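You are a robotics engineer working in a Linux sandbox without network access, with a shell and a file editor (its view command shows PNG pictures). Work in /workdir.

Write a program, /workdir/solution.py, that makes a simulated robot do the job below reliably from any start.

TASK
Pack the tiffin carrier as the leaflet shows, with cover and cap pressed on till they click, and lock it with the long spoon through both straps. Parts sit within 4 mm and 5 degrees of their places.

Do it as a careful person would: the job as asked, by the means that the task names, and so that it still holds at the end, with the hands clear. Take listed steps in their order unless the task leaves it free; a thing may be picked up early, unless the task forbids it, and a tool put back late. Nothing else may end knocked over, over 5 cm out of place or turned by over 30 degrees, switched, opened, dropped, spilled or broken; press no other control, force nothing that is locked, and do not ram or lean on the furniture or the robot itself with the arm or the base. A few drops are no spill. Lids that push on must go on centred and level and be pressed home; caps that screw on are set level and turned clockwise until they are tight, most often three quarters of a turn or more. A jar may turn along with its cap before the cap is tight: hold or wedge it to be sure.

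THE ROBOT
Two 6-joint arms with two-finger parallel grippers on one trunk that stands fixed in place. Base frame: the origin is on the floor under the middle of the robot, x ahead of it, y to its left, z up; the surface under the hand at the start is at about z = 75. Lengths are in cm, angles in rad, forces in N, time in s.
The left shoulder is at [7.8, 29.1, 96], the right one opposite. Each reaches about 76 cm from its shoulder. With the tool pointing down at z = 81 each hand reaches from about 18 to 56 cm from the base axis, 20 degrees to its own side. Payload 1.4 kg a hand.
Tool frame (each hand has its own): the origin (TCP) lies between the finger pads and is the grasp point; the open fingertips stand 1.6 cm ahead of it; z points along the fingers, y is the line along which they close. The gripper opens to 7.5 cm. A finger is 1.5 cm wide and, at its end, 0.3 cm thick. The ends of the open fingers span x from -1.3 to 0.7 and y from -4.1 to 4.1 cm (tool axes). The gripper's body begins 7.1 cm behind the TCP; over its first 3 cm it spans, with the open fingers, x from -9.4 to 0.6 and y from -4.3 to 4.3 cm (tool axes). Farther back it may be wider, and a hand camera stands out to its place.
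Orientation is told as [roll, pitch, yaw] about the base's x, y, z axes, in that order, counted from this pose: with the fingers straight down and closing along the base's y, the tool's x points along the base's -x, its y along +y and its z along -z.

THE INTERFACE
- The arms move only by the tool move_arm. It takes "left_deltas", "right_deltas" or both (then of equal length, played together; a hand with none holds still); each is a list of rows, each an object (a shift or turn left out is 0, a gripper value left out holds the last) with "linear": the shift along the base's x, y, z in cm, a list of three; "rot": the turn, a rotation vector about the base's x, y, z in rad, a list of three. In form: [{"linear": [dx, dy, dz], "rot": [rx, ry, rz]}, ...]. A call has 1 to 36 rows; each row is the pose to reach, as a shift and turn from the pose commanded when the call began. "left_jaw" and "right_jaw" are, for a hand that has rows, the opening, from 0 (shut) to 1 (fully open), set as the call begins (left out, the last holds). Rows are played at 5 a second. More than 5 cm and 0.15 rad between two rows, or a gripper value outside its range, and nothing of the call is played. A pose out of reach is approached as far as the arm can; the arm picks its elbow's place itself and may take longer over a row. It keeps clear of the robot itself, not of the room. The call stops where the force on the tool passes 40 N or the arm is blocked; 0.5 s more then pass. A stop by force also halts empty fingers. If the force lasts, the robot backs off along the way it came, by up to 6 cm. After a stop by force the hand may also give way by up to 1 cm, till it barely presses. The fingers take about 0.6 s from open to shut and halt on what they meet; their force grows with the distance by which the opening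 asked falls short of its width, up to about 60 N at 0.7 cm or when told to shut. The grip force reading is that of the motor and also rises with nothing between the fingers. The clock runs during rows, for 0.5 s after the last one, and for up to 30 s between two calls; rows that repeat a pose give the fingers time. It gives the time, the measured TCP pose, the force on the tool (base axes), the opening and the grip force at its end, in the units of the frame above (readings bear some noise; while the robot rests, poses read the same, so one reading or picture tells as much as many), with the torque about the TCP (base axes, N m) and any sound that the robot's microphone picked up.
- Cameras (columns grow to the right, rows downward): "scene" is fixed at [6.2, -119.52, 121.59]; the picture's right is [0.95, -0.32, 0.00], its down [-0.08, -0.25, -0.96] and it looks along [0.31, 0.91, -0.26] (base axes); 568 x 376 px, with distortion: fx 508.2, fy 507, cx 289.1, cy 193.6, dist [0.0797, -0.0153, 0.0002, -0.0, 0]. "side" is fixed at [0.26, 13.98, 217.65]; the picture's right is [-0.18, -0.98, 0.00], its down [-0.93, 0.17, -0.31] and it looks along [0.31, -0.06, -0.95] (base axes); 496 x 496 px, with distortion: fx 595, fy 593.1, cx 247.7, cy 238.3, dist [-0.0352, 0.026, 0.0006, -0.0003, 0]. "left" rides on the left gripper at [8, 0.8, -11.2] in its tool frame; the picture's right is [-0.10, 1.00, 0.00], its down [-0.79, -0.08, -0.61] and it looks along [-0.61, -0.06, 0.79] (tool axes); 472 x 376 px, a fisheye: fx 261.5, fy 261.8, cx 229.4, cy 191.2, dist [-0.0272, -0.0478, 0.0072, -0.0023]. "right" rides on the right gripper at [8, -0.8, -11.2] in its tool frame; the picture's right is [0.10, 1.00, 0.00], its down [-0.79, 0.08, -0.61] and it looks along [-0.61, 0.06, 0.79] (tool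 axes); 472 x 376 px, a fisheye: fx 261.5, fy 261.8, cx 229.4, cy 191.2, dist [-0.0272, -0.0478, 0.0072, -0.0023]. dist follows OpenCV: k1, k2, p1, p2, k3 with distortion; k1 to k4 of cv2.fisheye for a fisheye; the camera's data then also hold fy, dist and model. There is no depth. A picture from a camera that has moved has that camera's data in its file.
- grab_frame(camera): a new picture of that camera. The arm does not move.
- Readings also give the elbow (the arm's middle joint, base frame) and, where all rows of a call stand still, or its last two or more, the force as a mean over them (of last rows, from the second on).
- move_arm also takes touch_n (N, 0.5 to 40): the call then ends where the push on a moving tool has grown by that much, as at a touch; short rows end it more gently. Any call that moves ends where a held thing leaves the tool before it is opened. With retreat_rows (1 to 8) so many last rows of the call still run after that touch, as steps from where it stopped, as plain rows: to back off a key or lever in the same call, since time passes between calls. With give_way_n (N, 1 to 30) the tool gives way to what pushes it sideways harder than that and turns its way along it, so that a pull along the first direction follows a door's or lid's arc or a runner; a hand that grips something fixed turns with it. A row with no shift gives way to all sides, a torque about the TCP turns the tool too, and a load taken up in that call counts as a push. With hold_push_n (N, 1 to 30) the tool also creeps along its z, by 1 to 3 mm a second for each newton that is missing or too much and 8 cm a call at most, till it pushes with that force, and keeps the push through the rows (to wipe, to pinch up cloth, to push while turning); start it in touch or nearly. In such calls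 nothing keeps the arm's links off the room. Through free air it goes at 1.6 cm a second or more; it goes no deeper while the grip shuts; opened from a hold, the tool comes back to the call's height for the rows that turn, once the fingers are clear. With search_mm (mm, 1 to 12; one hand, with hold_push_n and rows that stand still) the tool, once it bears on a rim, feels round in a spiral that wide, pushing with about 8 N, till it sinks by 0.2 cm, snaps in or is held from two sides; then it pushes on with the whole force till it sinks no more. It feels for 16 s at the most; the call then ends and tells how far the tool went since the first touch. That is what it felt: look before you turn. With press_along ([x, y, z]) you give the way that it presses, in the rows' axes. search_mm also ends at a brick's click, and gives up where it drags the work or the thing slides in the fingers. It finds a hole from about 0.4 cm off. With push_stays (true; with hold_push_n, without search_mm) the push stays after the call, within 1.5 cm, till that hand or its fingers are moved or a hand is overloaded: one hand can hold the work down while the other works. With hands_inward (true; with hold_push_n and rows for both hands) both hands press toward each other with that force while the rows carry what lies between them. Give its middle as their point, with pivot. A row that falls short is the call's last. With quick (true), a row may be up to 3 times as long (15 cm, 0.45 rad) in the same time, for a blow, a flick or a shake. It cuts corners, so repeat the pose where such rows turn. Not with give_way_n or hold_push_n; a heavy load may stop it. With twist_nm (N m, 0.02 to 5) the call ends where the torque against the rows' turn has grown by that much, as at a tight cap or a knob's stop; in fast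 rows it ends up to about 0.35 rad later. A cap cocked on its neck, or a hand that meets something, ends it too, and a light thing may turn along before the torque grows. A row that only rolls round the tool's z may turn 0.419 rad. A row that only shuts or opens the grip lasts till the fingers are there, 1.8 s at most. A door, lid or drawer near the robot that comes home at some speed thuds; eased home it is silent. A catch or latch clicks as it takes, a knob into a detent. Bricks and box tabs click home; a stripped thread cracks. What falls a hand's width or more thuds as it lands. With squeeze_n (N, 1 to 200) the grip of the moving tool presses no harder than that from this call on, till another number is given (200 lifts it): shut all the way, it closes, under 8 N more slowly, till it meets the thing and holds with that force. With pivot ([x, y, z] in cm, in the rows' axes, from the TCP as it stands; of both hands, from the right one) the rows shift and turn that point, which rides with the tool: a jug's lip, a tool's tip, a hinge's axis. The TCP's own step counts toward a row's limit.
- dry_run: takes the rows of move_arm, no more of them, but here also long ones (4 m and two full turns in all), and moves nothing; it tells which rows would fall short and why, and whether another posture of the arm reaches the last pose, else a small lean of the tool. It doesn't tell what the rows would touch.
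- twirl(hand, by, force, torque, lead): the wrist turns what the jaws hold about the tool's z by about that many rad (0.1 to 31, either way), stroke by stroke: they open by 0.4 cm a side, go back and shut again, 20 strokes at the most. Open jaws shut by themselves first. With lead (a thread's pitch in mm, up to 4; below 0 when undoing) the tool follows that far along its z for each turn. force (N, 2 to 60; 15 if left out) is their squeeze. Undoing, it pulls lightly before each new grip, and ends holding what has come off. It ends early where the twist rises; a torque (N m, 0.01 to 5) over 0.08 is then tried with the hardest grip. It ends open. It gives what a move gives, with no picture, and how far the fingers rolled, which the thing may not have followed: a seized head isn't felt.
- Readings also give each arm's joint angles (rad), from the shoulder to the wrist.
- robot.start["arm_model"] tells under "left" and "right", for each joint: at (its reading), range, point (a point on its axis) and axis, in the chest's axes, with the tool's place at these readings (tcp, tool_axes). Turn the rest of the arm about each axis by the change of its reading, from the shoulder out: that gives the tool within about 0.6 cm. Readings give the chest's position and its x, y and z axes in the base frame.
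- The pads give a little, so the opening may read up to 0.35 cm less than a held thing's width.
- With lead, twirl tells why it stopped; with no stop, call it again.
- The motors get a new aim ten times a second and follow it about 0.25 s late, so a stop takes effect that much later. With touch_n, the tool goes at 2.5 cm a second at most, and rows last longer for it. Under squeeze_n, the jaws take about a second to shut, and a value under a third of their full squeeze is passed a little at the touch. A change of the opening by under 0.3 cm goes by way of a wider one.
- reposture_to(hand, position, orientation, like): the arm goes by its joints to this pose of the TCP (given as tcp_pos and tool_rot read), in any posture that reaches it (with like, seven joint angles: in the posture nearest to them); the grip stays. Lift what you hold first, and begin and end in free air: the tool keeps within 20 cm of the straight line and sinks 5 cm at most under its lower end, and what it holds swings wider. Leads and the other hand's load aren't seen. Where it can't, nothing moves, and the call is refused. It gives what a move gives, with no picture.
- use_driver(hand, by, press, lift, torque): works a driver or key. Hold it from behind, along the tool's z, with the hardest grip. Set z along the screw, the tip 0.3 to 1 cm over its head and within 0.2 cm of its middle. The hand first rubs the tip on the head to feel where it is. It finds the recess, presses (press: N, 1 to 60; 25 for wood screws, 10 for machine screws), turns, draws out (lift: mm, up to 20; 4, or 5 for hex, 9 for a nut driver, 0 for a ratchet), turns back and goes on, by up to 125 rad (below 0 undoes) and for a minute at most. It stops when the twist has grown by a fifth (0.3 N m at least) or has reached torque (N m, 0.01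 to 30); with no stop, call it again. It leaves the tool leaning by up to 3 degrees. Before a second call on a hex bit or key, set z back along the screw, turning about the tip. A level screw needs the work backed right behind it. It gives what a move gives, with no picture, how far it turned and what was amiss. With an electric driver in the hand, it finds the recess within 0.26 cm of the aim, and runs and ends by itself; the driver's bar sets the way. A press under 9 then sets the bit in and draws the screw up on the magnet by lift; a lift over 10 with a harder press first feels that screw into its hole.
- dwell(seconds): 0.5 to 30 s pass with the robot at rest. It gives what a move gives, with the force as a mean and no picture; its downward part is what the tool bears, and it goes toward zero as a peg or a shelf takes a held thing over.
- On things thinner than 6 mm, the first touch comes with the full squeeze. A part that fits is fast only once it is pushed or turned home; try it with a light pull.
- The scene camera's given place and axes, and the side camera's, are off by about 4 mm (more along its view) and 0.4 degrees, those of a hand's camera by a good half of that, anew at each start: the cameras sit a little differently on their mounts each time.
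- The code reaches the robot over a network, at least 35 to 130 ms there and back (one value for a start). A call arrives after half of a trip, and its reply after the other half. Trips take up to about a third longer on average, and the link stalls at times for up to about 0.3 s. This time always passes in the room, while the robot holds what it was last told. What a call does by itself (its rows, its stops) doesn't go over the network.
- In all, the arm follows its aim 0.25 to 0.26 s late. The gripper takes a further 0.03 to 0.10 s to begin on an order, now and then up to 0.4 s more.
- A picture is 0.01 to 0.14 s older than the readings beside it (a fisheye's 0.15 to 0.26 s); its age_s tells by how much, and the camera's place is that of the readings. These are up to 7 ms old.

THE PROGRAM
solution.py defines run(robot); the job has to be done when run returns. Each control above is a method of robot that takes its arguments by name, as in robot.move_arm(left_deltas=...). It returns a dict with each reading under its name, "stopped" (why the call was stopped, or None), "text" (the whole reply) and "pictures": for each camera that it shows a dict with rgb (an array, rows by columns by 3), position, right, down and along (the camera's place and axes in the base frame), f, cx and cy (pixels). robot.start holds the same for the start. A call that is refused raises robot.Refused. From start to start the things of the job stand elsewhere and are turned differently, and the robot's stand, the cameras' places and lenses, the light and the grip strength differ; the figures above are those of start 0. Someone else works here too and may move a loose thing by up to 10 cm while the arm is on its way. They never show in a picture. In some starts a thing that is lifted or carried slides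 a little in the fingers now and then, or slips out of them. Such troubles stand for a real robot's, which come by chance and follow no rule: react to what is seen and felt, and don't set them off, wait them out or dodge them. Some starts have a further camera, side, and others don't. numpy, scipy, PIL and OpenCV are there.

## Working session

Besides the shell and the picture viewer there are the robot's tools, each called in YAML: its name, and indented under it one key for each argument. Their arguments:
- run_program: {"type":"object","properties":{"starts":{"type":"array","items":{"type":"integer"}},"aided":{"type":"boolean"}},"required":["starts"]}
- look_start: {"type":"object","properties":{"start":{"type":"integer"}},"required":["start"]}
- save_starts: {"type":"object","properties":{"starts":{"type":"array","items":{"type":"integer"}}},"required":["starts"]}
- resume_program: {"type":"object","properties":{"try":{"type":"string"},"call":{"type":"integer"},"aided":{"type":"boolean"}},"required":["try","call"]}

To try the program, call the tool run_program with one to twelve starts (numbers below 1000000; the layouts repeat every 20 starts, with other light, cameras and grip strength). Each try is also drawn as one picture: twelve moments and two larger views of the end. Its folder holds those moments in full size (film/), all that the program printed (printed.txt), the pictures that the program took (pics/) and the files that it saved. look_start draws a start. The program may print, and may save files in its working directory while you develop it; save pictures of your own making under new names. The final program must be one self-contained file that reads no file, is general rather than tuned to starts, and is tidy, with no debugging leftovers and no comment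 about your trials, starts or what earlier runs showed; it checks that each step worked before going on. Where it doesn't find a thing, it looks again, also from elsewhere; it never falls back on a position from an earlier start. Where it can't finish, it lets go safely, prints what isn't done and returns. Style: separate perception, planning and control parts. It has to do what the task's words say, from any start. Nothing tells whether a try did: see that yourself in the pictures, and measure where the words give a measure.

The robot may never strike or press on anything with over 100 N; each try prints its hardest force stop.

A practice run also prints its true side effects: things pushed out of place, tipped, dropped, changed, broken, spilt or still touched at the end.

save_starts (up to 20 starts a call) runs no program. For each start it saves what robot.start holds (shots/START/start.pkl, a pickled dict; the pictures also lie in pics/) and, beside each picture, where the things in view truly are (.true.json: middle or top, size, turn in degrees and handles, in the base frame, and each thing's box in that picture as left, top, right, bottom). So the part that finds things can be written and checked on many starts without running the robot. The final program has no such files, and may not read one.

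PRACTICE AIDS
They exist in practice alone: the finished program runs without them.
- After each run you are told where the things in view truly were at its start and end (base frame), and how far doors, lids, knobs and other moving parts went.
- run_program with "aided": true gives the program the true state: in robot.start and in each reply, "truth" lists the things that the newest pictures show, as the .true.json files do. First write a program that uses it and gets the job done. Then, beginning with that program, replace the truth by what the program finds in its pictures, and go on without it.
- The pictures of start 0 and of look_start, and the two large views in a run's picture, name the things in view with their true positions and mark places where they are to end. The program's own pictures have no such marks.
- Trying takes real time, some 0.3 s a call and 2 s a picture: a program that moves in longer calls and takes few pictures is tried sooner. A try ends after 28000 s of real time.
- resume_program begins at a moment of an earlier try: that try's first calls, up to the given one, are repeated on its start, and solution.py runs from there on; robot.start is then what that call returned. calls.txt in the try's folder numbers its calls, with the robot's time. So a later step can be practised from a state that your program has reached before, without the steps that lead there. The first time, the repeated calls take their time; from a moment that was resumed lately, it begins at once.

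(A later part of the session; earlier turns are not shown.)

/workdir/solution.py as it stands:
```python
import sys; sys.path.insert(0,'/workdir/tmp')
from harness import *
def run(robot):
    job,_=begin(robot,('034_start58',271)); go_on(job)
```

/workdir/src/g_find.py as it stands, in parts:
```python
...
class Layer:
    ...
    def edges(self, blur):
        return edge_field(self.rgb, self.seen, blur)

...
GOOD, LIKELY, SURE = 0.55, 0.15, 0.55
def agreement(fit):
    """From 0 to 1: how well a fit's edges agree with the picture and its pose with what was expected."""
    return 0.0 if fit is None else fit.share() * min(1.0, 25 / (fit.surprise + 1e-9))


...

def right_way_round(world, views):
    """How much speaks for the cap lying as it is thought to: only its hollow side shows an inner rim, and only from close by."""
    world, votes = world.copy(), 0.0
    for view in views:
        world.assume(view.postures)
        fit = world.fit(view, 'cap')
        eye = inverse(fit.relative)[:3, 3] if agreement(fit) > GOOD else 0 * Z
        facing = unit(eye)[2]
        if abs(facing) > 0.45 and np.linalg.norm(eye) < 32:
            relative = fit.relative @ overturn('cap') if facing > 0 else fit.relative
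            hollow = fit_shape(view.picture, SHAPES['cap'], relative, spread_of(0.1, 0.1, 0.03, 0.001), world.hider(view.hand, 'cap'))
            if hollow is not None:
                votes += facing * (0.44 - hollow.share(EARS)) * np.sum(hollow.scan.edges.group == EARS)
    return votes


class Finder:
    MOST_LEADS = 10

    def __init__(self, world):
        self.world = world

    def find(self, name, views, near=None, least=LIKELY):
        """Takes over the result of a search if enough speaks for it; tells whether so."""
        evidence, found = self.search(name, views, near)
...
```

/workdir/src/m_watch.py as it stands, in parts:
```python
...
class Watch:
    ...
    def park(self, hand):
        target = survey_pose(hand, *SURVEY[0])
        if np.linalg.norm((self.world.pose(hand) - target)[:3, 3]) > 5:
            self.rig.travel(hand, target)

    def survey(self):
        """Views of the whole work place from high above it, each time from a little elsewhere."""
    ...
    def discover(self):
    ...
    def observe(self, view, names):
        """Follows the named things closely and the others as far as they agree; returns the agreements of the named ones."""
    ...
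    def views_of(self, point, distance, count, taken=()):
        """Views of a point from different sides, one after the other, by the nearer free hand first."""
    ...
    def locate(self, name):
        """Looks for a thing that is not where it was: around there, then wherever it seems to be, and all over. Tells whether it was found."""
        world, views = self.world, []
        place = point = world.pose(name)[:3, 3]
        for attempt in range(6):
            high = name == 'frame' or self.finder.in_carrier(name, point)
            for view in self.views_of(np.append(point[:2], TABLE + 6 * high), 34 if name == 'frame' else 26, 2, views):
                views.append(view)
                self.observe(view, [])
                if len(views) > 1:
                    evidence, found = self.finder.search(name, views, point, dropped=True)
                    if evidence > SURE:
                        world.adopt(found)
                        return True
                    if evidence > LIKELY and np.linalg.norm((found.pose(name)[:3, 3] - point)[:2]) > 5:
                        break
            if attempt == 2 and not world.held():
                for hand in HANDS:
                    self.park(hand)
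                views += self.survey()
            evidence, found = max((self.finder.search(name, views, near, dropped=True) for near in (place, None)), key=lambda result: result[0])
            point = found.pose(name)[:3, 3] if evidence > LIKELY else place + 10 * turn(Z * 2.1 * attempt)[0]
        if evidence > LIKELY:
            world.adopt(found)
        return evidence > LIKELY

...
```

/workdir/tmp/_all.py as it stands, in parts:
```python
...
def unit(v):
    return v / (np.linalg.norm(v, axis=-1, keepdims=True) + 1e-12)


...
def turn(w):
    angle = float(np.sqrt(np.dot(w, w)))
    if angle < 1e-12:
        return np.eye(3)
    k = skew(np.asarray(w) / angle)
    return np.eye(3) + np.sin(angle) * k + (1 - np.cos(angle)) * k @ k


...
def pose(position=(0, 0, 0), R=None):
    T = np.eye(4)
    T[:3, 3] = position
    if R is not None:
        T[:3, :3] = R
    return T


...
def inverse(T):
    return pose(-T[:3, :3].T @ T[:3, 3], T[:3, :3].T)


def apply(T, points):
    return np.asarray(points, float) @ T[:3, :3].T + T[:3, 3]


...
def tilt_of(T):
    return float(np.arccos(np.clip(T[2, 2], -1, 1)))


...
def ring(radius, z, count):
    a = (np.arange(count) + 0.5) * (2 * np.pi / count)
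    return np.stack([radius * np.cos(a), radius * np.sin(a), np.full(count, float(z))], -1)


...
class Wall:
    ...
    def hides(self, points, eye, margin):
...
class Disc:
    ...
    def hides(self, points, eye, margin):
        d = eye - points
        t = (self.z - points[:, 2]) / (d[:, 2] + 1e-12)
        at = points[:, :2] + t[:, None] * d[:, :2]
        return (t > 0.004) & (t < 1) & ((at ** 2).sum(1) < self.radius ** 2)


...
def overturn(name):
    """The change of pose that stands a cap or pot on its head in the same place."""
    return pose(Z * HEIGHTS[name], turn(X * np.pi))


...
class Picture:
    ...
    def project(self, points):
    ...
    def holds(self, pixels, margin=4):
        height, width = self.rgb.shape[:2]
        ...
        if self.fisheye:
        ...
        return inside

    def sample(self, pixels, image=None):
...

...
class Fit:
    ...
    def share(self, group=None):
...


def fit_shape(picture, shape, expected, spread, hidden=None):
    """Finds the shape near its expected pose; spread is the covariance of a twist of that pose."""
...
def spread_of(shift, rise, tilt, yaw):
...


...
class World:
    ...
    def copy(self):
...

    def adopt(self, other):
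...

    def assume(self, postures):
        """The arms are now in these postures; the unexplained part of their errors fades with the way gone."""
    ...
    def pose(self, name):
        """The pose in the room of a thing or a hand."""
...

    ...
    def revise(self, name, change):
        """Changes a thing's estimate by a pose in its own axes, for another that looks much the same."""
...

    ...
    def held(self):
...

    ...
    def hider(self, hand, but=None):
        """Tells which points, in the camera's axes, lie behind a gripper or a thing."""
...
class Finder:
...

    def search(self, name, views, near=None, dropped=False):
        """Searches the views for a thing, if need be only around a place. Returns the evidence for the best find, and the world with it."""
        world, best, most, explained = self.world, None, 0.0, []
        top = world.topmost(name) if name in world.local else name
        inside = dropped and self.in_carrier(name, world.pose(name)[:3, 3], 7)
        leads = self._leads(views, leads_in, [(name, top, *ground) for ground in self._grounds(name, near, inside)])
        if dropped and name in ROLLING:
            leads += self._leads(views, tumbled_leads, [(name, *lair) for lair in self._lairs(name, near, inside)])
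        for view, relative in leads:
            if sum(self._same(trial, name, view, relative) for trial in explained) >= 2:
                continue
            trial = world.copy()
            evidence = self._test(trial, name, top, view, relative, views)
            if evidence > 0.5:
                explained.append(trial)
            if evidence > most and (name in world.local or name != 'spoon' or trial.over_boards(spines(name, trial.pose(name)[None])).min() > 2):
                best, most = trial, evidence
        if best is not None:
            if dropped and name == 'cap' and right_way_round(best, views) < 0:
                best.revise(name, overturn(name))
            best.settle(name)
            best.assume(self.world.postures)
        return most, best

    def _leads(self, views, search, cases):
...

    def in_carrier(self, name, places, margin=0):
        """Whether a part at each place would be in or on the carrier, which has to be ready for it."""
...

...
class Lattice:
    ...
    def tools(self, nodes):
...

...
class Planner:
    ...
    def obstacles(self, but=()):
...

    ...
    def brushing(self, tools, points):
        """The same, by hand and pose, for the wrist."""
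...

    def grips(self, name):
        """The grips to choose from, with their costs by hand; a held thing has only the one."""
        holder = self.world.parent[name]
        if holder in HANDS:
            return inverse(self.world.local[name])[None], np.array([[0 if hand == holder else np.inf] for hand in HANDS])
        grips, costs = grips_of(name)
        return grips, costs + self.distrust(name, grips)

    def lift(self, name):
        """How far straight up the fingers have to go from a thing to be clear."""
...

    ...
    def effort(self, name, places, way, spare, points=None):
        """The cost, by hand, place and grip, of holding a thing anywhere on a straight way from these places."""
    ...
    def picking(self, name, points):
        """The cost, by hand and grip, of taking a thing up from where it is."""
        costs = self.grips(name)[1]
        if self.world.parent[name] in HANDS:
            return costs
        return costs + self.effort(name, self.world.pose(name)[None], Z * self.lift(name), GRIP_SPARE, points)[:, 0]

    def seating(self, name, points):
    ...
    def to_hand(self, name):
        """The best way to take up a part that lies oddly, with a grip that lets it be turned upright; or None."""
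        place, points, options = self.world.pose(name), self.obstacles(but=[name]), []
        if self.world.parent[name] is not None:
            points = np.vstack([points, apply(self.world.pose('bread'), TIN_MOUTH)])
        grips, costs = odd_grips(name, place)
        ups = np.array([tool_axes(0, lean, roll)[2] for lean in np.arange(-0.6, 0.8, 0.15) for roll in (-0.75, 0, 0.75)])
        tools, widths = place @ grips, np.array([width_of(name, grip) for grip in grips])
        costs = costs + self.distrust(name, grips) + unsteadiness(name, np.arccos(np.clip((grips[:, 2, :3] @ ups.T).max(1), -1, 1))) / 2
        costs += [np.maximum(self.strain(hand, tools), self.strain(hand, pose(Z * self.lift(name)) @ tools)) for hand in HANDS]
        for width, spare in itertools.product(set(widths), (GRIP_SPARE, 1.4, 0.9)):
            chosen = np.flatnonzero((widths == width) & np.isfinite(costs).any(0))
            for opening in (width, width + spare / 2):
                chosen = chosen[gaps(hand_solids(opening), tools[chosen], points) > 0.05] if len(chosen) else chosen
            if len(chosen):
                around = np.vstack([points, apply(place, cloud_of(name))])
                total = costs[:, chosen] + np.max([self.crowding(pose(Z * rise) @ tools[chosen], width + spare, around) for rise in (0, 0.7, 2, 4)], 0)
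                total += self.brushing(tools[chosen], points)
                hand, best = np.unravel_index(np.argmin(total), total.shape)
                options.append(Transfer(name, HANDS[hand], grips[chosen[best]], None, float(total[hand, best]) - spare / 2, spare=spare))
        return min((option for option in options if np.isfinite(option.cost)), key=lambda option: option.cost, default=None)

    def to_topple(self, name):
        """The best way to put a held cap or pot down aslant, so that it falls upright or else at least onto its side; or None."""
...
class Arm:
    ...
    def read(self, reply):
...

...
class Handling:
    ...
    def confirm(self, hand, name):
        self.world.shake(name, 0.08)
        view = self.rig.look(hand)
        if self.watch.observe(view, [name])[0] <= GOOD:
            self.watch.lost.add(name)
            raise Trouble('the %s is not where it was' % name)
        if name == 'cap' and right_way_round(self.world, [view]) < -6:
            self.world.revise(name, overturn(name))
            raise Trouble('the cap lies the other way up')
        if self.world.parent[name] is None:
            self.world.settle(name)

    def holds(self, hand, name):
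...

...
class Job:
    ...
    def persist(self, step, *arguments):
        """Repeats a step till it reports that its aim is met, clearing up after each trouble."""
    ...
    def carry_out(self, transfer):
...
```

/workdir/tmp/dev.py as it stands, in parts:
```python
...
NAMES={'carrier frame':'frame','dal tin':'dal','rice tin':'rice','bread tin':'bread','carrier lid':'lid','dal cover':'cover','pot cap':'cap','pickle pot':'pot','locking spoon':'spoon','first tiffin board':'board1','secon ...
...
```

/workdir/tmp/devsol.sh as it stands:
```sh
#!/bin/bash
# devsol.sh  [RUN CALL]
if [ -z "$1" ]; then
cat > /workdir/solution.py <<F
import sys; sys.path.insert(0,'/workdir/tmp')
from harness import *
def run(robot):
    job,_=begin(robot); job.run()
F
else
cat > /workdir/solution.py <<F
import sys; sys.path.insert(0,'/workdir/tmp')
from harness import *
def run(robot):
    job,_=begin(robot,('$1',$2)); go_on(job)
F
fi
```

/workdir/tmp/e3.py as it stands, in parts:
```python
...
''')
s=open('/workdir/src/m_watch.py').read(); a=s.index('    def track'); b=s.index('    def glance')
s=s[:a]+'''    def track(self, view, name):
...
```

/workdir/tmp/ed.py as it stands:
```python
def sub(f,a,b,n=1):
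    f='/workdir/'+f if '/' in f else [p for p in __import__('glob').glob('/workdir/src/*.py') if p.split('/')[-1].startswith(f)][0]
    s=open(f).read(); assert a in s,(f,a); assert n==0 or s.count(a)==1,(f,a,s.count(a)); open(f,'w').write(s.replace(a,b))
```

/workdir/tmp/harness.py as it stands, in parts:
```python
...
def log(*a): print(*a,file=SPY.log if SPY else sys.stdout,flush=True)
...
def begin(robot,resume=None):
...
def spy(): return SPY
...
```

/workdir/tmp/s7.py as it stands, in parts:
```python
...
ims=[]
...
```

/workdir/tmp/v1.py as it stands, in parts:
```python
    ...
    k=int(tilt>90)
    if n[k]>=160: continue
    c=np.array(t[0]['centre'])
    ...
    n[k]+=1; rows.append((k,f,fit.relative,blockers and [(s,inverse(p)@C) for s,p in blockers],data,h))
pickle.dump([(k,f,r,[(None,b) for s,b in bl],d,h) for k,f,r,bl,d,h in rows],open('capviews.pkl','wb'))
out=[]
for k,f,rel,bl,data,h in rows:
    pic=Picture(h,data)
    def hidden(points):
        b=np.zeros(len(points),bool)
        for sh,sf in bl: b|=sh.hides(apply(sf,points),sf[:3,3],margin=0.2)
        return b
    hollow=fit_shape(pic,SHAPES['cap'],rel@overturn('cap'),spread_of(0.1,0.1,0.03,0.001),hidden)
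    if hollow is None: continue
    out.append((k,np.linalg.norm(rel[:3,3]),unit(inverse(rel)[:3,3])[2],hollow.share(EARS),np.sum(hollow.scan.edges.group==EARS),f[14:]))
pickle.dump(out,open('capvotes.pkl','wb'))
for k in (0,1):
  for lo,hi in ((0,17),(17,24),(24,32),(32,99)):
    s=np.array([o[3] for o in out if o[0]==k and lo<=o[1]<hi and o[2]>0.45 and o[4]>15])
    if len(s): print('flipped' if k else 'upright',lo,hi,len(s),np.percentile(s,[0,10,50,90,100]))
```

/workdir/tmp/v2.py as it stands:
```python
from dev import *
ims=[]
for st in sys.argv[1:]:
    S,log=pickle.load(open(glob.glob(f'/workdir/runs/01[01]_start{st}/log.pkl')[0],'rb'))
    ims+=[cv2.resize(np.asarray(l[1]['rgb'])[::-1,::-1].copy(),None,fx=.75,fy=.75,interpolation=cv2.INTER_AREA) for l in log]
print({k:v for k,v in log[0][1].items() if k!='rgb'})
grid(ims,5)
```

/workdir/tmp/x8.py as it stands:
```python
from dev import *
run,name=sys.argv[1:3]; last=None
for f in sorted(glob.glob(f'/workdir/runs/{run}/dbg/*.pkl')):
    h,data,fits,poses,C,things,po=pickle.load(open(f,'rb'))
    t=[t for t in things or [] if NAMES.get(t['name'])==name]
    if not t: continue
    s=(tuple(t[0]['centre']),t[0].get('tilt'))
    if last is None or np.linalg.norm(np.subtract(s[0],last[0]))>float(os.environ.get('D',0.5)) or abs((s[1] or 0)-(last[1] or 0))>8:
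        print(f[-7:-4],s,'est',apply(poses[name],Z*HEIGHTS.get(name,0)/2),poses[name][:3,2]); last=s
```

View /workdir/tmp/a.jpg

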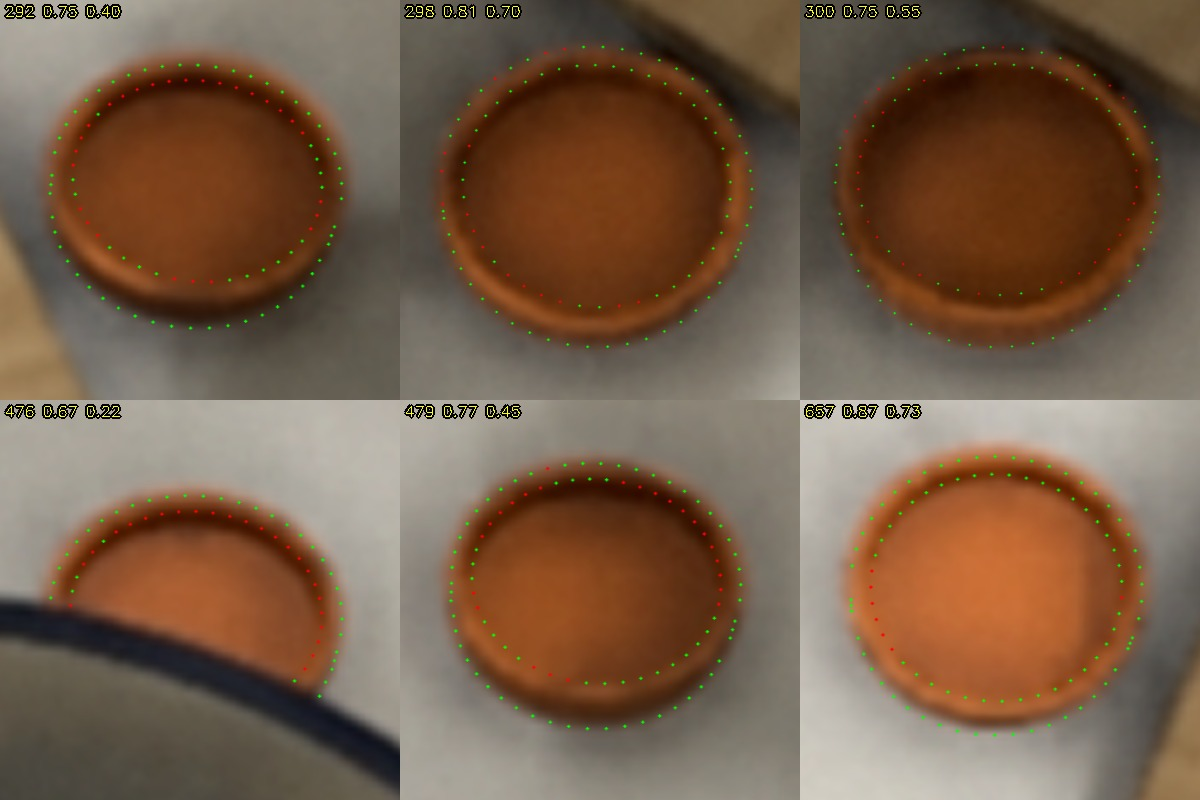

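```bash
cd /workdir/tmp; export OMP_NUM_THREADS=1 OPENBLAS_NUM_THREADS=1; python - <<'EOF'
s=open('v1.py').read()
s=s[:s.index("pickle.dump([(k,f,r")]+'''
out=[]
for k,f,rel,bl,data,h in rows:
    pic=Picture(h,data)
    def hidden(points):
        b=np.zeros(len(points),bool)
        for sh,sf in bl: b|=sh.hides(apply(sf,points),sf[:3,3],margin=0.2)
        return b
    eye=inverse(rel)[:3,3]; out_=ring(1,0,32)
    radii=np.linspace(1.0,1.9,10)
    pts=out_[:,None]*radii[:,None]+Z*CAP_HEIGHT
    at=apply(rel,pts); px=pic.project(at)
    seen=(pic.holds(px)&~hidden(at.reshape(-1,3)).reshape(32,-1)).all(1)
    L=np.log(np.maximum(pic.sample(px)[...,0],0)+12)
    far=out_@unit(eye*(1,1,0))<0.3
    dip=L[:,:3].mean(1)-L[:,4:].min(1)
    v=np.minimum(L[:,:3].mean(1)[:,None],np.maximum.accumulate(L[:,::-1],1)[:,::-1])-L
    out.append((k,np.linalg.norm(eye),unit(eye)[2],np.median(dip[seen&far]) if (seen&far).any() else 0,(seen&far).sum(),f[14:],np.median(dip[seen]) if seen.any() else 0,np.median(v[seen&far,3:].max(1)) if (seen&far).any() else 0))
for col in (3,6,7):
 for k in (0,1):
  for lo,hi in ((0,17),(17,24),(24,32),(32,99)):
    s=np.array([o[col] for o in out if o[0]==k and lo<=o[1]<hi and o[2]>0.45 and o[4]>6])
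    if len(s): print(col,'flipped' if k else 'upright',lo,hi,len(s),np.percentile(s,[0,10,50,90,100]))
print({o[5][:11] for o in out if o[0]})
'''
open('v2.py','w').write(s)
EOF
python v2.py
```

```text
3 upright 0 17 50 [-0.02 -0.    0.04  0.1   0.19]
3 upright 17 24 22 [-0.05 -0.    0.03  0.04  0.11]
3 upright 24 32 14 [-0.01  0.02  0.04  0.06  0.08]
3 upright 32 99 19 [0.04 0.05 0.05 0.07 0.07]
3 flipped 0 17 107 [-0.03  0.07  0.13  0.16  0.39]
3 flipped 17 24 8 [0.13 0.22 0.32 0.43 0.46]
3 flipped 24 32 29 [0.25 0.27 0.38 0.48 0.58]
6 upright 0 17 50 [-0.07 -0.    0.02  0.07  0.09]
6 upright 17 24 22 [-0.01  0.01  0.02  0.04  0.06]
6 upright 24 32 14 [-0.01  0.01  0.04  0.05  0.05]
6 upright 32 99 19 [0.05 0.06 0.07 0.08 0.09]
6 flipped 0 17 107 [-0.01  0.1   0.13  0.15  0.34]
6 flipped 17 24 8 [0.15 0.19 0.23 0.26 0.27]
6 flipped 24 32 29 [0.15 0.17 0.23 0.33 0.43]
7 upright 0 17 50 [-0.02 -0.    0.    0.01  0.04]
7 upright 17 24 22 [-0.02  0.    0.    0.01  0.01]
7 upright 24 32 14 [-0.01  0.    0.    0.    0.  ]
7 upright 32 99 19 [0. 0. 0. 0. 0.]
7 flipped 0 17 107 [-0.02  0.06  0.1   0.13  0.33]
7 flipped 17 24 8 [0.   0.07 0.13 0.29 0.31]
7 flipped 24 32 29 [0.01 0.05 0.24 0.38 0.4 ]
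{'030_start51', '032_start51', '037_start58', '034_start58'}
```

```bash
cd /workdir/tmp; export OMP_NUM_THREADS=1 OPENBLAS_NUM_THREADS=1; cat > e.py <<'EOF'
from ed import sub
import re
s=open('/workdir/src/g_find.py').read()
a=s.index('def right_way_round'); b=s.index('class Finder:')
s=s[:a]+'''def hollowness(picture, relative, hidden):
    """For a cap that faces the camera in this pose: above zero if it shows the inner rim and the dark inner wall of its hollow side."""
    eye, out = inverse(relative)[:3, 3], ring(1, 0, 32)
    spokes = apply(relative, out[out @ unit(eye * (1, 1, 0)) < 0.3, None] * np.linspace(1.0, 2.0, 11)[:, None] + Z * CAP_HEIGHT)
    pixels = picture.project(spokes)
    seen = (picture.holds(pixels) & ~hidden(spokes.reshape(-1, 3)).reshape(spokes.shape[:2])).all(1)
    light = np.log(np.maximum(picture.sample(pixels)[..., 0], 0) + 12)
    shade = np.minimum(light[:, :3].mean(1, keepdims=True), np.maximum.accumulate(light[:, ::-1], 1)[:, ::-1]) - light
    wall = min(np.median(shade[seen, 3:].max(1)) / 0.04 - 1, 2.5) * seen.mean() if seen.any() else 0.0
    fit = fit_shape(picture, SHAPES['cap'], relative @ overturn('cap'), spread_of(0.1, 0.1, 0.03, 0.001), hidden)
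    rim = (fit.share(EARS) - 0.44) * np.sum(fit.scan.edges.group == EARS) / 7 if fit and np.linalg.norm(eye) < 32 else 0.0
    return wall + rim


def right_way_round(world, views):
    """How much the views speak for the cap lying as it is thought to."""
    world, votes = world.copy(), 0.0
    for view in views:
        world.assume(view.postures)
        fit = world.fit(view, 'cap')
        facing = unit(inverse(fit.relative)[:3, 3])[2] if agreement(fit) > GOOD else 0.0
        if abs(facing) > 0.45:
            relative = fit.relative if facing > 0 else fit.relative @ overturn('cap')
            votes -= facing * hollowness(view.picture, relative, world.hider(view.hand, 'cap'))
    return votes


'''+s[b:]
open('/workdir/src/g_find.py','w').write(s)
sub('o_',"right_way_round(self.world, [view]) < -6","right_way_round(self.world, [view]) < -1.3")
EOF
python e.py; python - <<'EOF'
s=open('v1.py').read()
s=s[:s.index("pickle.dump([(k,f,r")]+'''
out=[]
for k,f,rel,bl,data,h in rows:
    pic=Picture(h,data)
    def hidden(points):
        b=np.zeros(len(points),bool)
        for sh,sf in bl: b|=sh.hides(apply(sf,points),sf[:3,3],margin=0.2)
        return b
    eye=inverse(rel)[:3,3]
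    out.append((k,np.linalg.norm(eye),unit(eye)[2],unit(eye)[2]*hollowness(pic,rel,hidden)))
for k in (0,1):
  for lo,hi in ((0,17),(17,24),(24,32),(32,99)):
    s=np.array([o[3] for o in out if o[0]==k and lo<=o[1]<hi and o[2]>0.45])
    if len(s): print('flipped' if k else 'upright',lo,hi,len(s),np.percentile(s,[0,10,50,90,100]))
'''
open('v2.py','w').write(s.replace('n[k]>=160','n[k]>=(160 if k else 400)'))
EOF
python v2.py
```

```text
upright 0 17 103 [-2.59 -2.07 -1.2  -0.56  0.44]
upright 17 24 60 [-3.27 -2.71 -1.67  0.05  0.34]
upright 24 32 52 [-3.33 -3.02 -2.06 -0.47 -0.16]
upright 32 99 49 [-0.79 -0.62 -0.49 -0.24 -0.11]
flipped 0 17 107 [-0.6   0.72  2.26  3.01  4.6 ]
flipped 17 24 8 [1.58 1.87 3.47 4.39 5.31]
flipped 24 32 29 [1.43 2.47 3.72 4.68 5.08]
```

```bash
cd /workdir/tmp; sed -i 's/\[view\]) < -1.3/[view]) < -1/' ../src/o_handling.py; ./devsol.sh 034_start58 271
```

```text
(no output)
```

resume_program:
  try: "034_start58"
  call: 271
  aided: true

```text
start 58: the program ran to its end; ended at 817 s after 154 calls; force stops 0; side effects: none; picture: runs/038_start58/film.png
truly, at the start (base frame, cm): carrier frame middle [49.9, -12.4, 82.6], turned -92.0 degrees; dal tin middle [33.6, 12.6, 77.8], turned 30.0 degrees; rice tin middle [37.6, -27.1, 77.8], turned -95.0 degrees; bread tin middle [33.0, 30.4, 77.8], turned 74.0 degrees; pickle pot middle [42.5, -2.7, 76.3], turned -168.0 degrees; carrier lid middle [36.2, -46.8, 77.8], turned -95.0 degrees; locking spoon middle [48.7, -37.9, 76.9], turned -95.0 degrees; dal cover middle [32.6, -12.5, 75.7], turned 148.0 degrees; pot cap middle [47.6, 26.6, 76.3], turned 58.0 degrees; first tiffin board middle [40.5, 17.6, 75.4], turned -91.0 degrees; second tiffin board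 middle [42.5, -39.4, 76.0], turned -95.0 degrees; tumbler middle [58.0, 4.5, 79.6], turned -90.0 degrees; teaspoon middle [54.5, 18.0, 75.7], turned -84.0 degrees; leaflet middle [71.6, -34.6, 88.3], turned -93.0 degrees
truly, at the end (base frame, cm): carrier frame middle [35.2, -10.2, 82.6], turned -68.0 degrees; dal tin middle [35.1, -10.1, 77.4], turned -68.0 degrees; rice tin middle [35.1, -10.2, 81.4], turned -68.0 degrees; bread tin middle [35.1, -10.1, 85.4], turned -68.0 degrees; pickle pot middle [35.1, -10.2, 85.1], turned 108.0 degrees; carrier lid middle [35.2, -10.2, 89.4], turned -68.0 degrees; locking spoon middle [35.7, -11.4, 88.3], turned -68.0 degrees; toothpick holder middle [32.8, -61.1, 76.4], turned -46.0 degrees; holder cap middle [30.4, -63.4, 76.4], turned -49.0 degrees; second tiffin board middle [42.5, -39.4, 76.0], turned -95.0 degrees; curry plate middle [34.6, -76.7, 76.4], turned -50.0 degrees; first tiffin board middle [40.5, 17.6, 75.4], turned -91.0 degrees
Taking it up again: the lid is not where it was
The carrier is packed and locked.
```

```bash
cd /workdir/tmp; export OMP_NUM_THREADS=1 OPENBLAS_NUM_THREADS=1; grep -E "==|!!|search|sunk|held" ../runs/038_start58/calls.log | cut -c1-170 | head -70; D=2 python x8.py 038_start58 cap | head -20;  D=0.5 python x8.py 038_start58 lid | head -6
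```

```text
== seated cap [0.12 0.07 1.83] 0.010 [-0.1  0.  10.7]
== pick lid right 0.4 final
!! TROUBLE the lid is not where it was
   search lid 0.80 (array([ 39.18, -41.7 ,  75.83]), array([-0.  , -0.01,  1.  ]))
== locate lid True [ 39.18 -41.7   75.83] [-0.   -0.01  1.  ]
== pick lid right 0.6 final
   sunk [ 0.11  0.03 -0.01 -0.   -0.   -0.  ]
   held [ 0.06 -0.13  0.17 -0.02  0.   -0.  ]
== seated lid [ 0.03  0.02 12.33] 0.001 [ 0.    0.   12.45]
== pick spoon right 0.4 final
   sunk [ 0.03  0.17  0.3  -0.   -0.    0.  ]
   held [-0.09 -0.11  0.37  0.01 -0.01  0.02]
== seated spoon [-1.22 -0.06 13.63] 0.004 [ 0.5  -1.2   1.95]
277 ((34.9, -10.2, 89.3), 1) est [ 34.95 -10.05  89.31] [0.   0.01 1.  ]
288 ((35.0, -10.2, 87.3), 1) est [ 35.04 -10.01  87.26] [-0.02  0.    1.  ]
277 ((36.2, -46.8, 77.8), 0) est [ 36.12 -46.57  75.79] [0. 0. 1.]
304 ((39.3, -41.7, 77.8), 0) est [ 36.13 -46.6   75.78] [0. 0. 1.]
322 ((39.3, -41.6, 80.3), 0) est [ 39.32 -41.56  78.27] [-0.02  0.01  1.  ]
326 ((35.3, -10.1, 93.6), 0) est [ 35.23 -10.1   91.61] [-0.01 -0.01  1.  ]
328 ((35.1, -10.1, 92.5), 1) est [ 35.03 -10.08  90.5 ] [-0.01  0.    1.  ]
333 ((35.2, -10.2, 91.1), 0) est [ 35.12 -10.15  89.06] [-0.    0.01  1.  ]
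```

```bash
cd /workdir/tmp; head -12 ../runs/038_start58/calls.log | cut -c1-200; grep -E "^(26[89]|27[0-2]) " ../runs/034_start58/calls.log | cut -c1-260; grep -E "^(27[0-4]) " ../runs/03[478]_start58/calls.txt
```

```text
[ck 271]
272 repo l 0 {'hand': 'left', 'position': [39.25, -0.2, 91.05], 'orientation': [-0.063, -0.279, -0.85], 'like': [0.712, 0.632, 0.0, 1.257, 0.984, 1.47, -0.133]} [39.5, -0.05, 90.58] [2.2, -0.9, 0.2] 4
273 move l 4 {'left_jaw': 0.0} [39.48, -0.02, 90.54] [-0.3, -1.6, 0.6] 4.04  
274 move r 4 {'right_jaw': 0.5893333333333334} [24.12, -46.19, 103.33] [-0.8, -0.2, 0.3] 4.42  
276 move l 16  [34.61, -9.1, 90.72] [-0.4, 1.5, -0.2] 4.04  
277 look l  cap 0.74/50/0 bread 0.90/121/3 frame 0.95/122/1 pot 0.93/63/1 board1 0.93/25/5 board2 0.93/55/2 lid 0.89/169/3 dal 0.65/77/1 rice 0.74/59/2
       cap [-0.11  0.03  3.07  0.52  0.43 -0.25] sd [0.04 0.08 0.07 1.3  1.38 7.23] 
278 move l 12  [34.71, -9.21, 89.29] [1.3, -1.8, 0.1] 4.04  
279 look l  cap 0.67/50/0 bread 0.88/142/4 frame 0.90/129/1 pot 0.91/48/1 board1 0.92/24/4 board2 0.95/55/2 lid 0.88/180/2 dal 0.67/78/1 rice 0.74/60/0
       cap [-0.11 -0.1   1.59 -0.13 -0.04  0.18] sd [0.03 0.07 0.06 1.07 1.09 7.23] 
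280 move l 6  [34.6, -9.05, 88.29] [-1.0, -0.1, 0.8] 4.04  
281 move l 6  [34.71, -9.01, 88.4] [0.3, -0.4, -0.3] 4.04  
268 look l  cap 0.95/50/0 board1 0.96/55/2
270 move l 29  [41.92, 5.95, 83.1] [-1.8, 1.3, 0.5] 4.04  
271 move l 29  [39.25, -0.2, 91.05] [1.9, -0.9, 0.6] 0.0 [ 0.71  0.63  1.26  0.98  1.47 -0.13] ['stopped in row 13 (left hand): the held thing left the tool; the commanded pose is now the measured one', 'stopped in row 13 (left hand): the held thing left the t
272 repo l 0 {'hand': 'left', 'position': [39.25, -0.2, 91.05], 'orientation': [-0.063, -0.279, -0.85], 'like': [0.712, 0.632, 0.0, 1.257, 0.984, 1.47, -0.133]} [39.17, -0.19, 90.98] [-0.8, 1.4, 0.0] 0.0  
../runs/034_start58/calls.txt:270 564.1 s move_arm
../runs/034_start58/calls.txt:271 567.3 s move_arm
../runs/034_start58/calls.txt:272 568.1 s reposture_to
../runs/034_start58/calls.txt:273 569.5 s move_arm
../runs/034_start58/calls.txt:274 571.0 s move_arm
../runs/037_start58/calls.txt:270 564.1 s move_arm
../runs/037_start58/calls.txt:271 567.3 s move_arm
../runs/037_start58/calls.txt:272 568.1 s reposture_to
../runs/037_start58/calls.txt:273 569.4 s move_arm
../runs/037_start58/calls.txt:274 571.0 s move_arm
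../runs/038_start58/calls.txt:270 564.1 s move_arm
../runs/038_start58/calls.txt:271 570.5 s move_arm
../runs/038_start58/calls.txt:272 571.5 s reposture_to
../runs/038_start58/calls.txt:273 572.9 s move_arm
../runs/038_start58/calls.txt:274 574.2 s move_arm
```

```bash
cd /workdir/tmp; ./devsol.sh 037_start58 286
```

```text
(no output)
```

resume_program:
  try: "037_start58"
  call: 286
  aided: true

```text
start 58: the program ran to its end; ended at 1847 s after 368 calls; force stops 0; side effects: none; picture: runs/039_start58/film.png
truly, at the start (base frame, cm): carrier frame middle [49.9, -12.4, 82.6], turned -92.0 degrees; dal tin middle [33.6, 12.6, 77.8], turned 30.0 degrees; rice tin middle [37.6, -27.1, 77.8], turned -95.0 degrees; bread tin middle [33.0, 30.4, 77.8], turned 74.0 degrees; pickle pot middle [42.5, -2.7, 76.3], turned -168.0 degrees; carrier lid middle [36.2, -46.8, 77.8], turned -95.0 degrees; locking spoon middle [48.7, -37.9, 76.9], turned -95.0 degrees; dal cover middle [32.6, -12.5, 75.7], turned 148.0 degrees; pot cap middle [47.6, 26.6, 76.3], turned 58.0 degrees; first tiffin board middle [40.5, 17.6, 75.4], turned -91.0 degrees; second tiffin board middle [42.5, -39.4, 76.0], turned -95.0 degrees; tumbler middle [58.0, 4.5, 79.6], turned -90.0 degrees; teaspoon middle [54.5, 18.0, 75.7], turned -84.0 degrees; leaflet middle [71.6, -34.6, 88.3], turned -93.0 degrees
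truly, at the end (base frame, cm): carrier frame middle [35.2, -10.2, 82.6], turned -68.0 degrees; dal tin middle [35.1, -10.1, 77.4], turned -68.0 degrees; rice tin middle [35.1, -10.2, 81.4], turned -68.0 degrees; bread tin middle [35.1, -10.1, 85.4], turned -68.0 degrees; pickle pot middle [35.1, -10.2, 85.1], turned 108.0 degrees; carrier lid middle [35.1, -10.2, 89.4], turned -68.0 degrees; locking spoon middle [35.8, -11.4, 88.3], turned -68.0 degrees; toothpick holder middle [32.8, -61.1, 76.4], turned -46.0 degrees; holder cap middle [30.4, -63.4, 76.4], turned -49.0 degrees; second tiffin board middle [42.5, -39.4, 76.0], turned -95.0 degrees; curry plate middle [34.6, -76.7, 76.4], turned -50.0 degrees; first tiffin board middle [40.5, 17.6, 75.4], turned -91.0 degrees
Taking it up again: the cap was not found
Taking it up again: the cap is not where it was
Taking it up again: the cap is not where it was
Taking it up again: the cap is not where it was
Taking it up again: the cap is not where it was
The carrier is packed and locked.
```

```bash
cd /workdir/tmp; export OMP_NUM_THREADS=1 OPENBLAS_NUM_THREADS=1; head -5 ../runs/039_start58/calls.log | cut -c1-200;  grep -E "==|!!|search|sunk|held" ../runs/039_start58/calls.log | cut -c1-120 | head -90; D=2 python x8.py 039_start58 cap | head -20
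```

```text
[ck 286]
287 move l 4 {'left_jaw': 0.2} [24.62, 45.21, 102.83] [-0.3, 0.2, -0.7] 4.04  
288 move r 4 {'right_jaw': 0.5893333333333334} [39.5, -0.19, 89.21] [1.3, 1.0, -0.4] 4.42  
289 move r 9  [39.53, -0.22, 91.31] [-0.9, -0.7, 0.1] 4.42  
291 move r 11  [39.93, 1.32, 88.98] [0.3, -1.2, -0.4] 4.42  
   search cap 0.00 None
   search cap 0.00 None
   search cap 0.00 None
   search cap 0.00 None
   search cap 0.00 None
   search cap 0.00 None
   search cap 0.00 None
   search cap 0.00 None
   search cap 0.00 None
   search cap 0.00 None
   search cap 0.00 None
   search cap 0.00 None
   search cap 0.00 None
   search cap 0.00 None
   search cap 0.00 None
   search cap 0.00 None
   search cap 0.00 None
   search cap 0.00 None
   search cap 0.00 None
   search cap 0.00 None
   search cap 0.00 None
   search cap 0.00 None
   search cap 0.00 None
   search cap 0.00 None
   search cap 0.00 None
   search cap 0.00 None
   search cap 0.00 None
   search cap 0.00 None
   search cap 0.00 None
   search cap 0.00 None
   search cap 0.00 None
   search cap 0.00 None
   search lid 0.00 None
== find lid False 
   search cap 0.00 None
   search cap 0.00 None
   search cap 0.00 None
== locate cap False [42.34 -0.84 74.53] [ 0.06 -0.   -1.  ]
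!! TROUBLE the cap was not found
   search cap 1.06 (array([40.1 , -4.64, 74.99]), array([ 0., -0.,  1.]))
== locate cap True [40.1  -4.64 74.99] [ 0. -0.  1.]
   search lid 0.86 (array([ 36.25, -46.62,  75.8 ]), array([-0.,  0.,  1.]))
== locate lid True [ 36.25 -46.62  75.8 ] [-0.  0.  1.]
== pick cap right 5.5 final
!! TROUBLE the cap is not where it was
   search cap 0.00 None
   search cap 0.75 (array([40.08, -4.62, 75.01]), array([0., 0., 1.]))
== locate cap True [40.08 -4.62 75.01] [0. 0. 1.]
== pick cap left 3.7 [40.19  4.89 75.8 ]
!! TROUBLE the cap is not where it was
   search cap 0.56 (array([40.07, -4.61, 75.  ]), array([-0.,  0.,  1.]))
== locate cap True [40.07 -4.61 75.  ] [-0.  0.  1.]
== pick cap right 6.1 final
!! TROUBLE the cap is not where it was
   search cap 0.00 None
   search cap 0.73 (array([40.07, -4.65, 75.  ]), array([0., 0., 1.]))
== locate cap True [40.07 -4.65 75.  ] [0. 0. 1.]
== pick cap left 4.3 [40.19  4.89 75.8 ]
!! TROUBLE the cap is not where it was
   search cap 0.58 (array([40.08, -4.6 , 75.  ]), array([-0.,  0.,  1.]))
== locate cap True [40.08 -4.6  75.  ] [-0.  0.  1.]
== pick cap left 6.6 final
   sunk [ 0.11  0.01  0.18  0.01 -0.   -0.  ]
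   held [ 0.05  0.04  0.31 -0.01  0.    0.  ]
== seated cap [0.22 0.09 1.84] 0.023 [-0.1  0.  10.7]
== pick lid right 0.4 final
   sunk [ 0.11  0.11  0.09 -0.    0.01 -0.  ]
   held [ 0.04 -0.22  0.05 -0.01 -0.   -0.  ]
== seated lid [ 0.01  0.   12.28] 0.003 [-0.1   0.   12.45]
== pick spoon right 0.4 final
   sunk [ 0.05 -0.01  0.31 -0.   -0.    0.  ]
   held [-0.01 -0.03  0.28  0.01 -0.01  0.  ]
== seated spoon [-1.26 -0.1  13.64] 0.008 [ 0.6  -1.2   1.95]
292 ((24.4, 46.0, 101.4), 11) est [42.36 -0.85 74.05] [ 0.06 -0.   -1.  ]
301 ((41.6, 1.6, 87.7), 0) est [42.36 -0.85 74.05] [ 0.06 -0.   -1.  ]
304 ((36.4, 2.9, 85.3), 23) est [42.36 -0.85 74.05] [ 0.06 -0.   -1.  ]
310 ((24.3, 46.0, 101.7), 10) est [42.36 -0.85 74.05] [ 0.06 -0.   -1.  ]
320 ((50.7, 5.9, 85.7), 23) est [42.36 -0.84 74.06] [ 0.06 -0.   -1.  ]
323 ((46.0, 2.2, 85.2), 23) est [42.36 -0.84 74.05] [ 0.06 -0.   -1.  ]
330 ((24.4, 45.9, 101.5), 11) est [42.35 -0.84 74.06] [ 0.06 -0.   -1.  ]
339 ((30.0, -10.4, 91.4), 23) est [42.36 -0.84 74.06] [ 0.06 -0.   -1.  ]
342 ((29.4, -0.9, 99.7), 11) est [42.37 -0.84 74.06] [ 0.06 -0.   -1.  ]
370 ((35.9, 9.7, 87.4), 0) est [42.37 -0.84 74.06] [ 0.06 -0.   -1.  ]
373 ((32.8, 5.5, 86.6), 11) est [42.37 -0.84 74.05] [ 0.06 -0.   -1.  ]
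380 ((24.4, 45.9, 101.7), 10) est [42.37 -0.84 74.06] [ 0.06 -0.   -1.  ]
396 ((46.0, 12.6, 91.2), 23) est [42.36 -0.84 74.06] [ 0.06 -0.   -1.  ]
400 ((36.3, -2.2, 98.1), 12) est [42.37 -0.84 74.06] [ 0.06 -0.   -1.  ]
406 ((24.3, 45.8, 101.5), 11) est [42.37 -0.84 74.06] [ 0.06 -0.   -1.  ]
415 ((22.1, -5.7, 97.0), 23) est [42.37 -0.84 74.06] [ 0.06 -0.   -1.  ]
419 ((35.5, 2.1, 100.0), 12) est [42.37 -0.84 74.06] [ 0.06 -0.   -1.  ]
427 ((40.0, -4.8, 75.5), 0) est [42.37 -0.84 74.06] [ 0.06 -0.   -1.  ]
522 ((39.9, -4.8, 77.6), 1) est [39.98 -4.54 77.61] [0.02 0.   1.  ]
527 ((35.1, -10.2, 89.6), 1) est [ 35.2  -10.02  89.62] [0.02 0.   1.  ]
```

```bash
cd /workdir/tmp; export OMP_NUM_THREADS=1 OPENBLAS_NUM_THREADS=1; grep -B3 "cap is not where" ../runs/039_start58/calls.log | cut -c1-150; L=$(grep -B1 "cap is not where" ../runs/039_start58/calls.log | awk '/look/{print $1}'); S=300 R=60 python x4.py 039_start58 cap $L
```

```text
== pick cap right 5.5 final
438 move r 31 {'right_jaw': 0.8266666666666667} [40.22, -4.28, 83.32] [-0.9, -0.8, -0.4] 6.22  
439 look r  board1 0.97/57/2 bread 0.84/94/6 pot 0.94/52/2 frame 0.96/58/1
!! TROUBLE the cap is not where it was
--
456 move l 31 {'left_jaw': 0.8266666666666667} [32.68, 6.08, 88.1] [-1.5, 0.0, 0.7] 6.22  
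457 move l 31 {'left_jaw': 0.8266666666666667} [40.25, -4.33, 83.52] [-1.8, 1.0, -1.1] 6.22  
458 look l  board1 0.97/61/0 bread 0.95/93/2 pot 0.95/47/1 frame 0.93/58/1
!! TROUBLE the cap is not where it was
--
== pick cap right 6.1 final
473 move r 27 {'right_jaw': 0.8266666666666667} [40.19, -4.5, 82.99] [1.8, 1.2, 0.7] 6.22  
474 look r  board1 0.95/55/1 bread 0.85/96/8 pot 0.95/52/2 frame 0.96/58/1
!! TROUBLE the cap is not where it was
--
491 move l 31 {'left_jaw': 0.8266666666666667} [32.59, 5.89, 88.17] [-1.1, 1.1, 0.2] 6.22  
492 move l 31 {'left_jaw': 0.8266666666666667} [40.32, -4.35, 83.6] [-1.8, 2.1, -0.2] 6.22  
493 look l  board1 0.96/62/0 bread 0.96/92/1 pot 0.95/47/1 frame 0.94/57/1
!! TROUBLE the cap is not where it was
```

View /workdir/tmp/a.jpg

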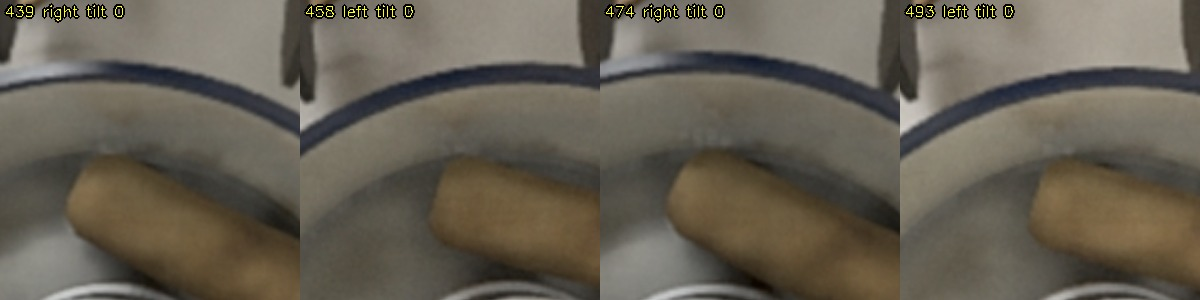

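```bash
cd /workdir/tmp; export OMP_NUM_THREADS=1 OPENBLAS_NUM_THREADS=1; cat > e.py <<'EOF'
from ed import sub
sub('i_', '''    def grips(self, name):
''', '''    def blindness(self, name, tools, points):
        """A cost, by pose, for some points being in the way of the camera as it comes down on a cap or pot."""
        if name not in ROLLING:
            return 0.0
        place, eyes = self.world.pose(name)[:3, 3], (tools @ self.world.mounts[HANDS[0]])[:, :3, 3] + Z * 4
        return 5 * np.clip(1.9 - KDTree(points).query(np.linspace(place, eyes, 16)[3:])[0].min(0), 0, 1)

    def grips(self, name):
''')
sub('i_', """        costs = self.grips(name)[1]
        if self.world.parent[name] in HANDS:
            return costs
        return costs + self.effort(name, self.world.pose(name)[None], Z * self.lift(name), GRIP_SPARE, points)[:, 0]
""", """        (grips, costs), place = self.grips(name), self.world.pose(name)
        if self.world.parent[name] in HANDS:
            return costs
        return costs + self.blindness(name, place @ grips, points) + self.effort(name, place[None], Z * self.lift(name), GRIP_SPARE, points)[:, 0]
""")
sub('i_', "total += self.brushing(tools[chosen], points)", "total += self.brushing(tools[chosen], points) + self.blindness(name, tools[chosen], self.obstacles(but=[name]))")
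sub('g_', '''    def search(self, name, views, near=None, dropped=False):
        """Searches the views for a thing, if need be only around a place. Returns the evidence for the best find, and the world with it."""
''', '''    def search(self, name, views, near=None, dropped=False, seen=0):
        """Searches the views, beyond some already seen, for a thing, if need be only around a place.
        Returns the evidence that all views give for the best find, and the world with it."""
''')
sub('g_', "self._leads(views, leads_in,", "self._leads(views[seen:], leads_in,")
sub('g_', "self._leads(views, tumbled_leads,", "self._leads(views[seen:], tumbled_leads,")
s=open('/workdir/src/m_watch.py').read()
a=s.index("        for attempt in range(6):"); b=s.index("        if evidence > LIKELY:\n            world.adopt(found)")
s=s[:a]+'''        for attempt in range(6):
            high, seen, evidence, found = name == 'frame' or self.finder.in_carrier(name, point), len(views), 0.0, None
            for view in self.views_of(np.append(point[:2], TABLE + 6 * high), 34 if name == 'frame' else 26, 2, views):
                views.append(view)
                self.observe(view, [])
                if len(views) > 1:
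                    evidence, found = self.finder.search(name, views, point, True, max(seen, len(views) - 3))
                    if evidence > SURE:
                        world.adopt(found)
                        return True
                    if evidence > LIKELY and np.linalg.norm((found.pose(name)[:3, 3] - point)[:2]) > 5:
                        break
            if attempt == 2 and not world.held():
                for hand in HANDS:
                    self.park(hand)
                views += self.survey()
                evidence = 0.0
            evidence, found = max((evidence, found), self.finder.search(name, views, None, True, seen), key=lambda result: result[0])
            point = found.pose(name)[:3, 3] if evidence > LIKELY else place + 10 * turn(Z * 2.1 * attempt)[0]
'''+s[b:]
open('/workdir/src/m_watch.py','w').write(s)
EOF
python e.py
cat > flip.py <<'EOF'
from harness import *
import harness
def flips(job,name,cycles):
    W,P,H=job.world,job.planner,job.hands; real=dev.right_way_round; S=spy()
    def truth():
        t=[t for t in S.things if NAMES.get(t['name'])==name]; return (t[0]['centre'],t[0].get('tilt')) if t else None
    for i in range(cycles):
        pretend=i%2==0; log('==== cycle',i,'pretend' if pretend else 'real'); n0=S.n; state={'flipped':False}
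        def step():
            if W.parent[name] not in HANDS:
                tilt=tilt_of(W.pose(name)); log('   truth',truth(),'est %.2f'%tilt)
                if (tilt>2.9 if pretend else tilt<0.2): return True
                if pretend: W.revise(name,overturn(name)); dev.right_way_round=lambda *a:1
                try: job.carry_out(P.to_hand(name))
                except Trouble:
                    if pretend and W.parent[name] not in HANDS: W.revise(name,overturn(name))
                    raise
                finally: dev.right_way_round=real
            else:
                job.carry_out(P.to_topple(name))
            return False
        job.persist(step); print('cycle',i,'pretend' if pretend else 'real',S.n-n0,'calls',truth())
def main(robot,resume,name='cap',cycles=6):
    job,_=begin(robot,resume)
    try:
        if resume is None: job.watch.discover()
        flips(job,name,cycles)
    except Budget: print('budget')
EOF
cat > ../solution.py <<'EOF'
import sys; sys.path.insert(0,'/workdir/tmp')
from flip import *
def run(robot): main(robot,None,'cap',4)
EOF
python -c "import flip"; python s7.py | cut -c1-100 | grep -v "^   search" | head -16
```

```text
030_start42 near 0.29 [57.9   0.01 75.  ] [0. 0. 1.] was [54.54  4.07 75.01] 2.8s
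030_start42 all  0.29 [57.9   0.01 75.  ] [0. 0. 1.] was [54.54  4.07 75.01] 5.6s
030_start42 near 0.31 [35.79 15.67 75.01] [-0.   -0.01  1.  ] was [39.34  5.28 75.46] 2.5s
030_start42 all  0.31 [35.79 15.67 75.01] [-0.   -0.01  1.  ] was [39.34  5.28 75.46] 4.9s
030_start42 near 0.40 [ 39.97 -11.74  75.65] [0. 0. 1.] was [39.34  5.28 75.46] 5.5s
030_start42 all  0.23 [ 40.44 -14.36  75.76] [ 0. -0.  1.] was [39.34  5.28 75.46] 10.8s
030_start51 near 1.53 [49.63 43.1  75.94] [ 0. -0. -1.] was [49.38 34.56 75.  ] 2.5s
030_start51 all  1.53 [49.63 43.1  75.94] [ 0. -0. -1.] was [49.38 34.56 75.  ] 5.7s
027_start25 near 1.06 [37.4  -6.12 85.94] [ 0.15 -0.95 -0.28] was [37.03 -3.18 75.  ] 4.1s
027_start25 all  1.06 [37.4  -6.12 85.94] [ 0.15 -0.95 -0.28] was [37.03 -3.18 75.  ] 9.1s
027_start30 near 0.79 [ 41.68 -14.94  86.  ] [ 0.03 -0.4   0.91] was [ 41.81 -13.41  75.  ] 4.3s
027_start30 all  0.79 [ 41.68 -14.94  86.  ] [ 0.03 -0.4   0.91] was [ 41.81 -13.41  75.  ] 9.7s
027_start30 near 1.10 [ 43.61 -13.33  86.08] [ 0.65 -0.69 -0.32] was [ 41.63 -15.06  86.04] 3.9s
027_start30 all  1.10 [ 43.61 -13.33  86.08] [ 0.65 -0.69 -0.32] was [ 41.63 -15.06  86.04] 9.5s
025_start24 near 1.28 [60.53 15.51 76.79] [-0.97 -0.25 -0.  ] was [53.33 30.69 75.  ] 3.7s
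025_start24 all  1.28 [60.53 15.51 76.79] [-0.97 -0.25 -0.  ] was [53.33 30.69 75.  ] 7.9s
```

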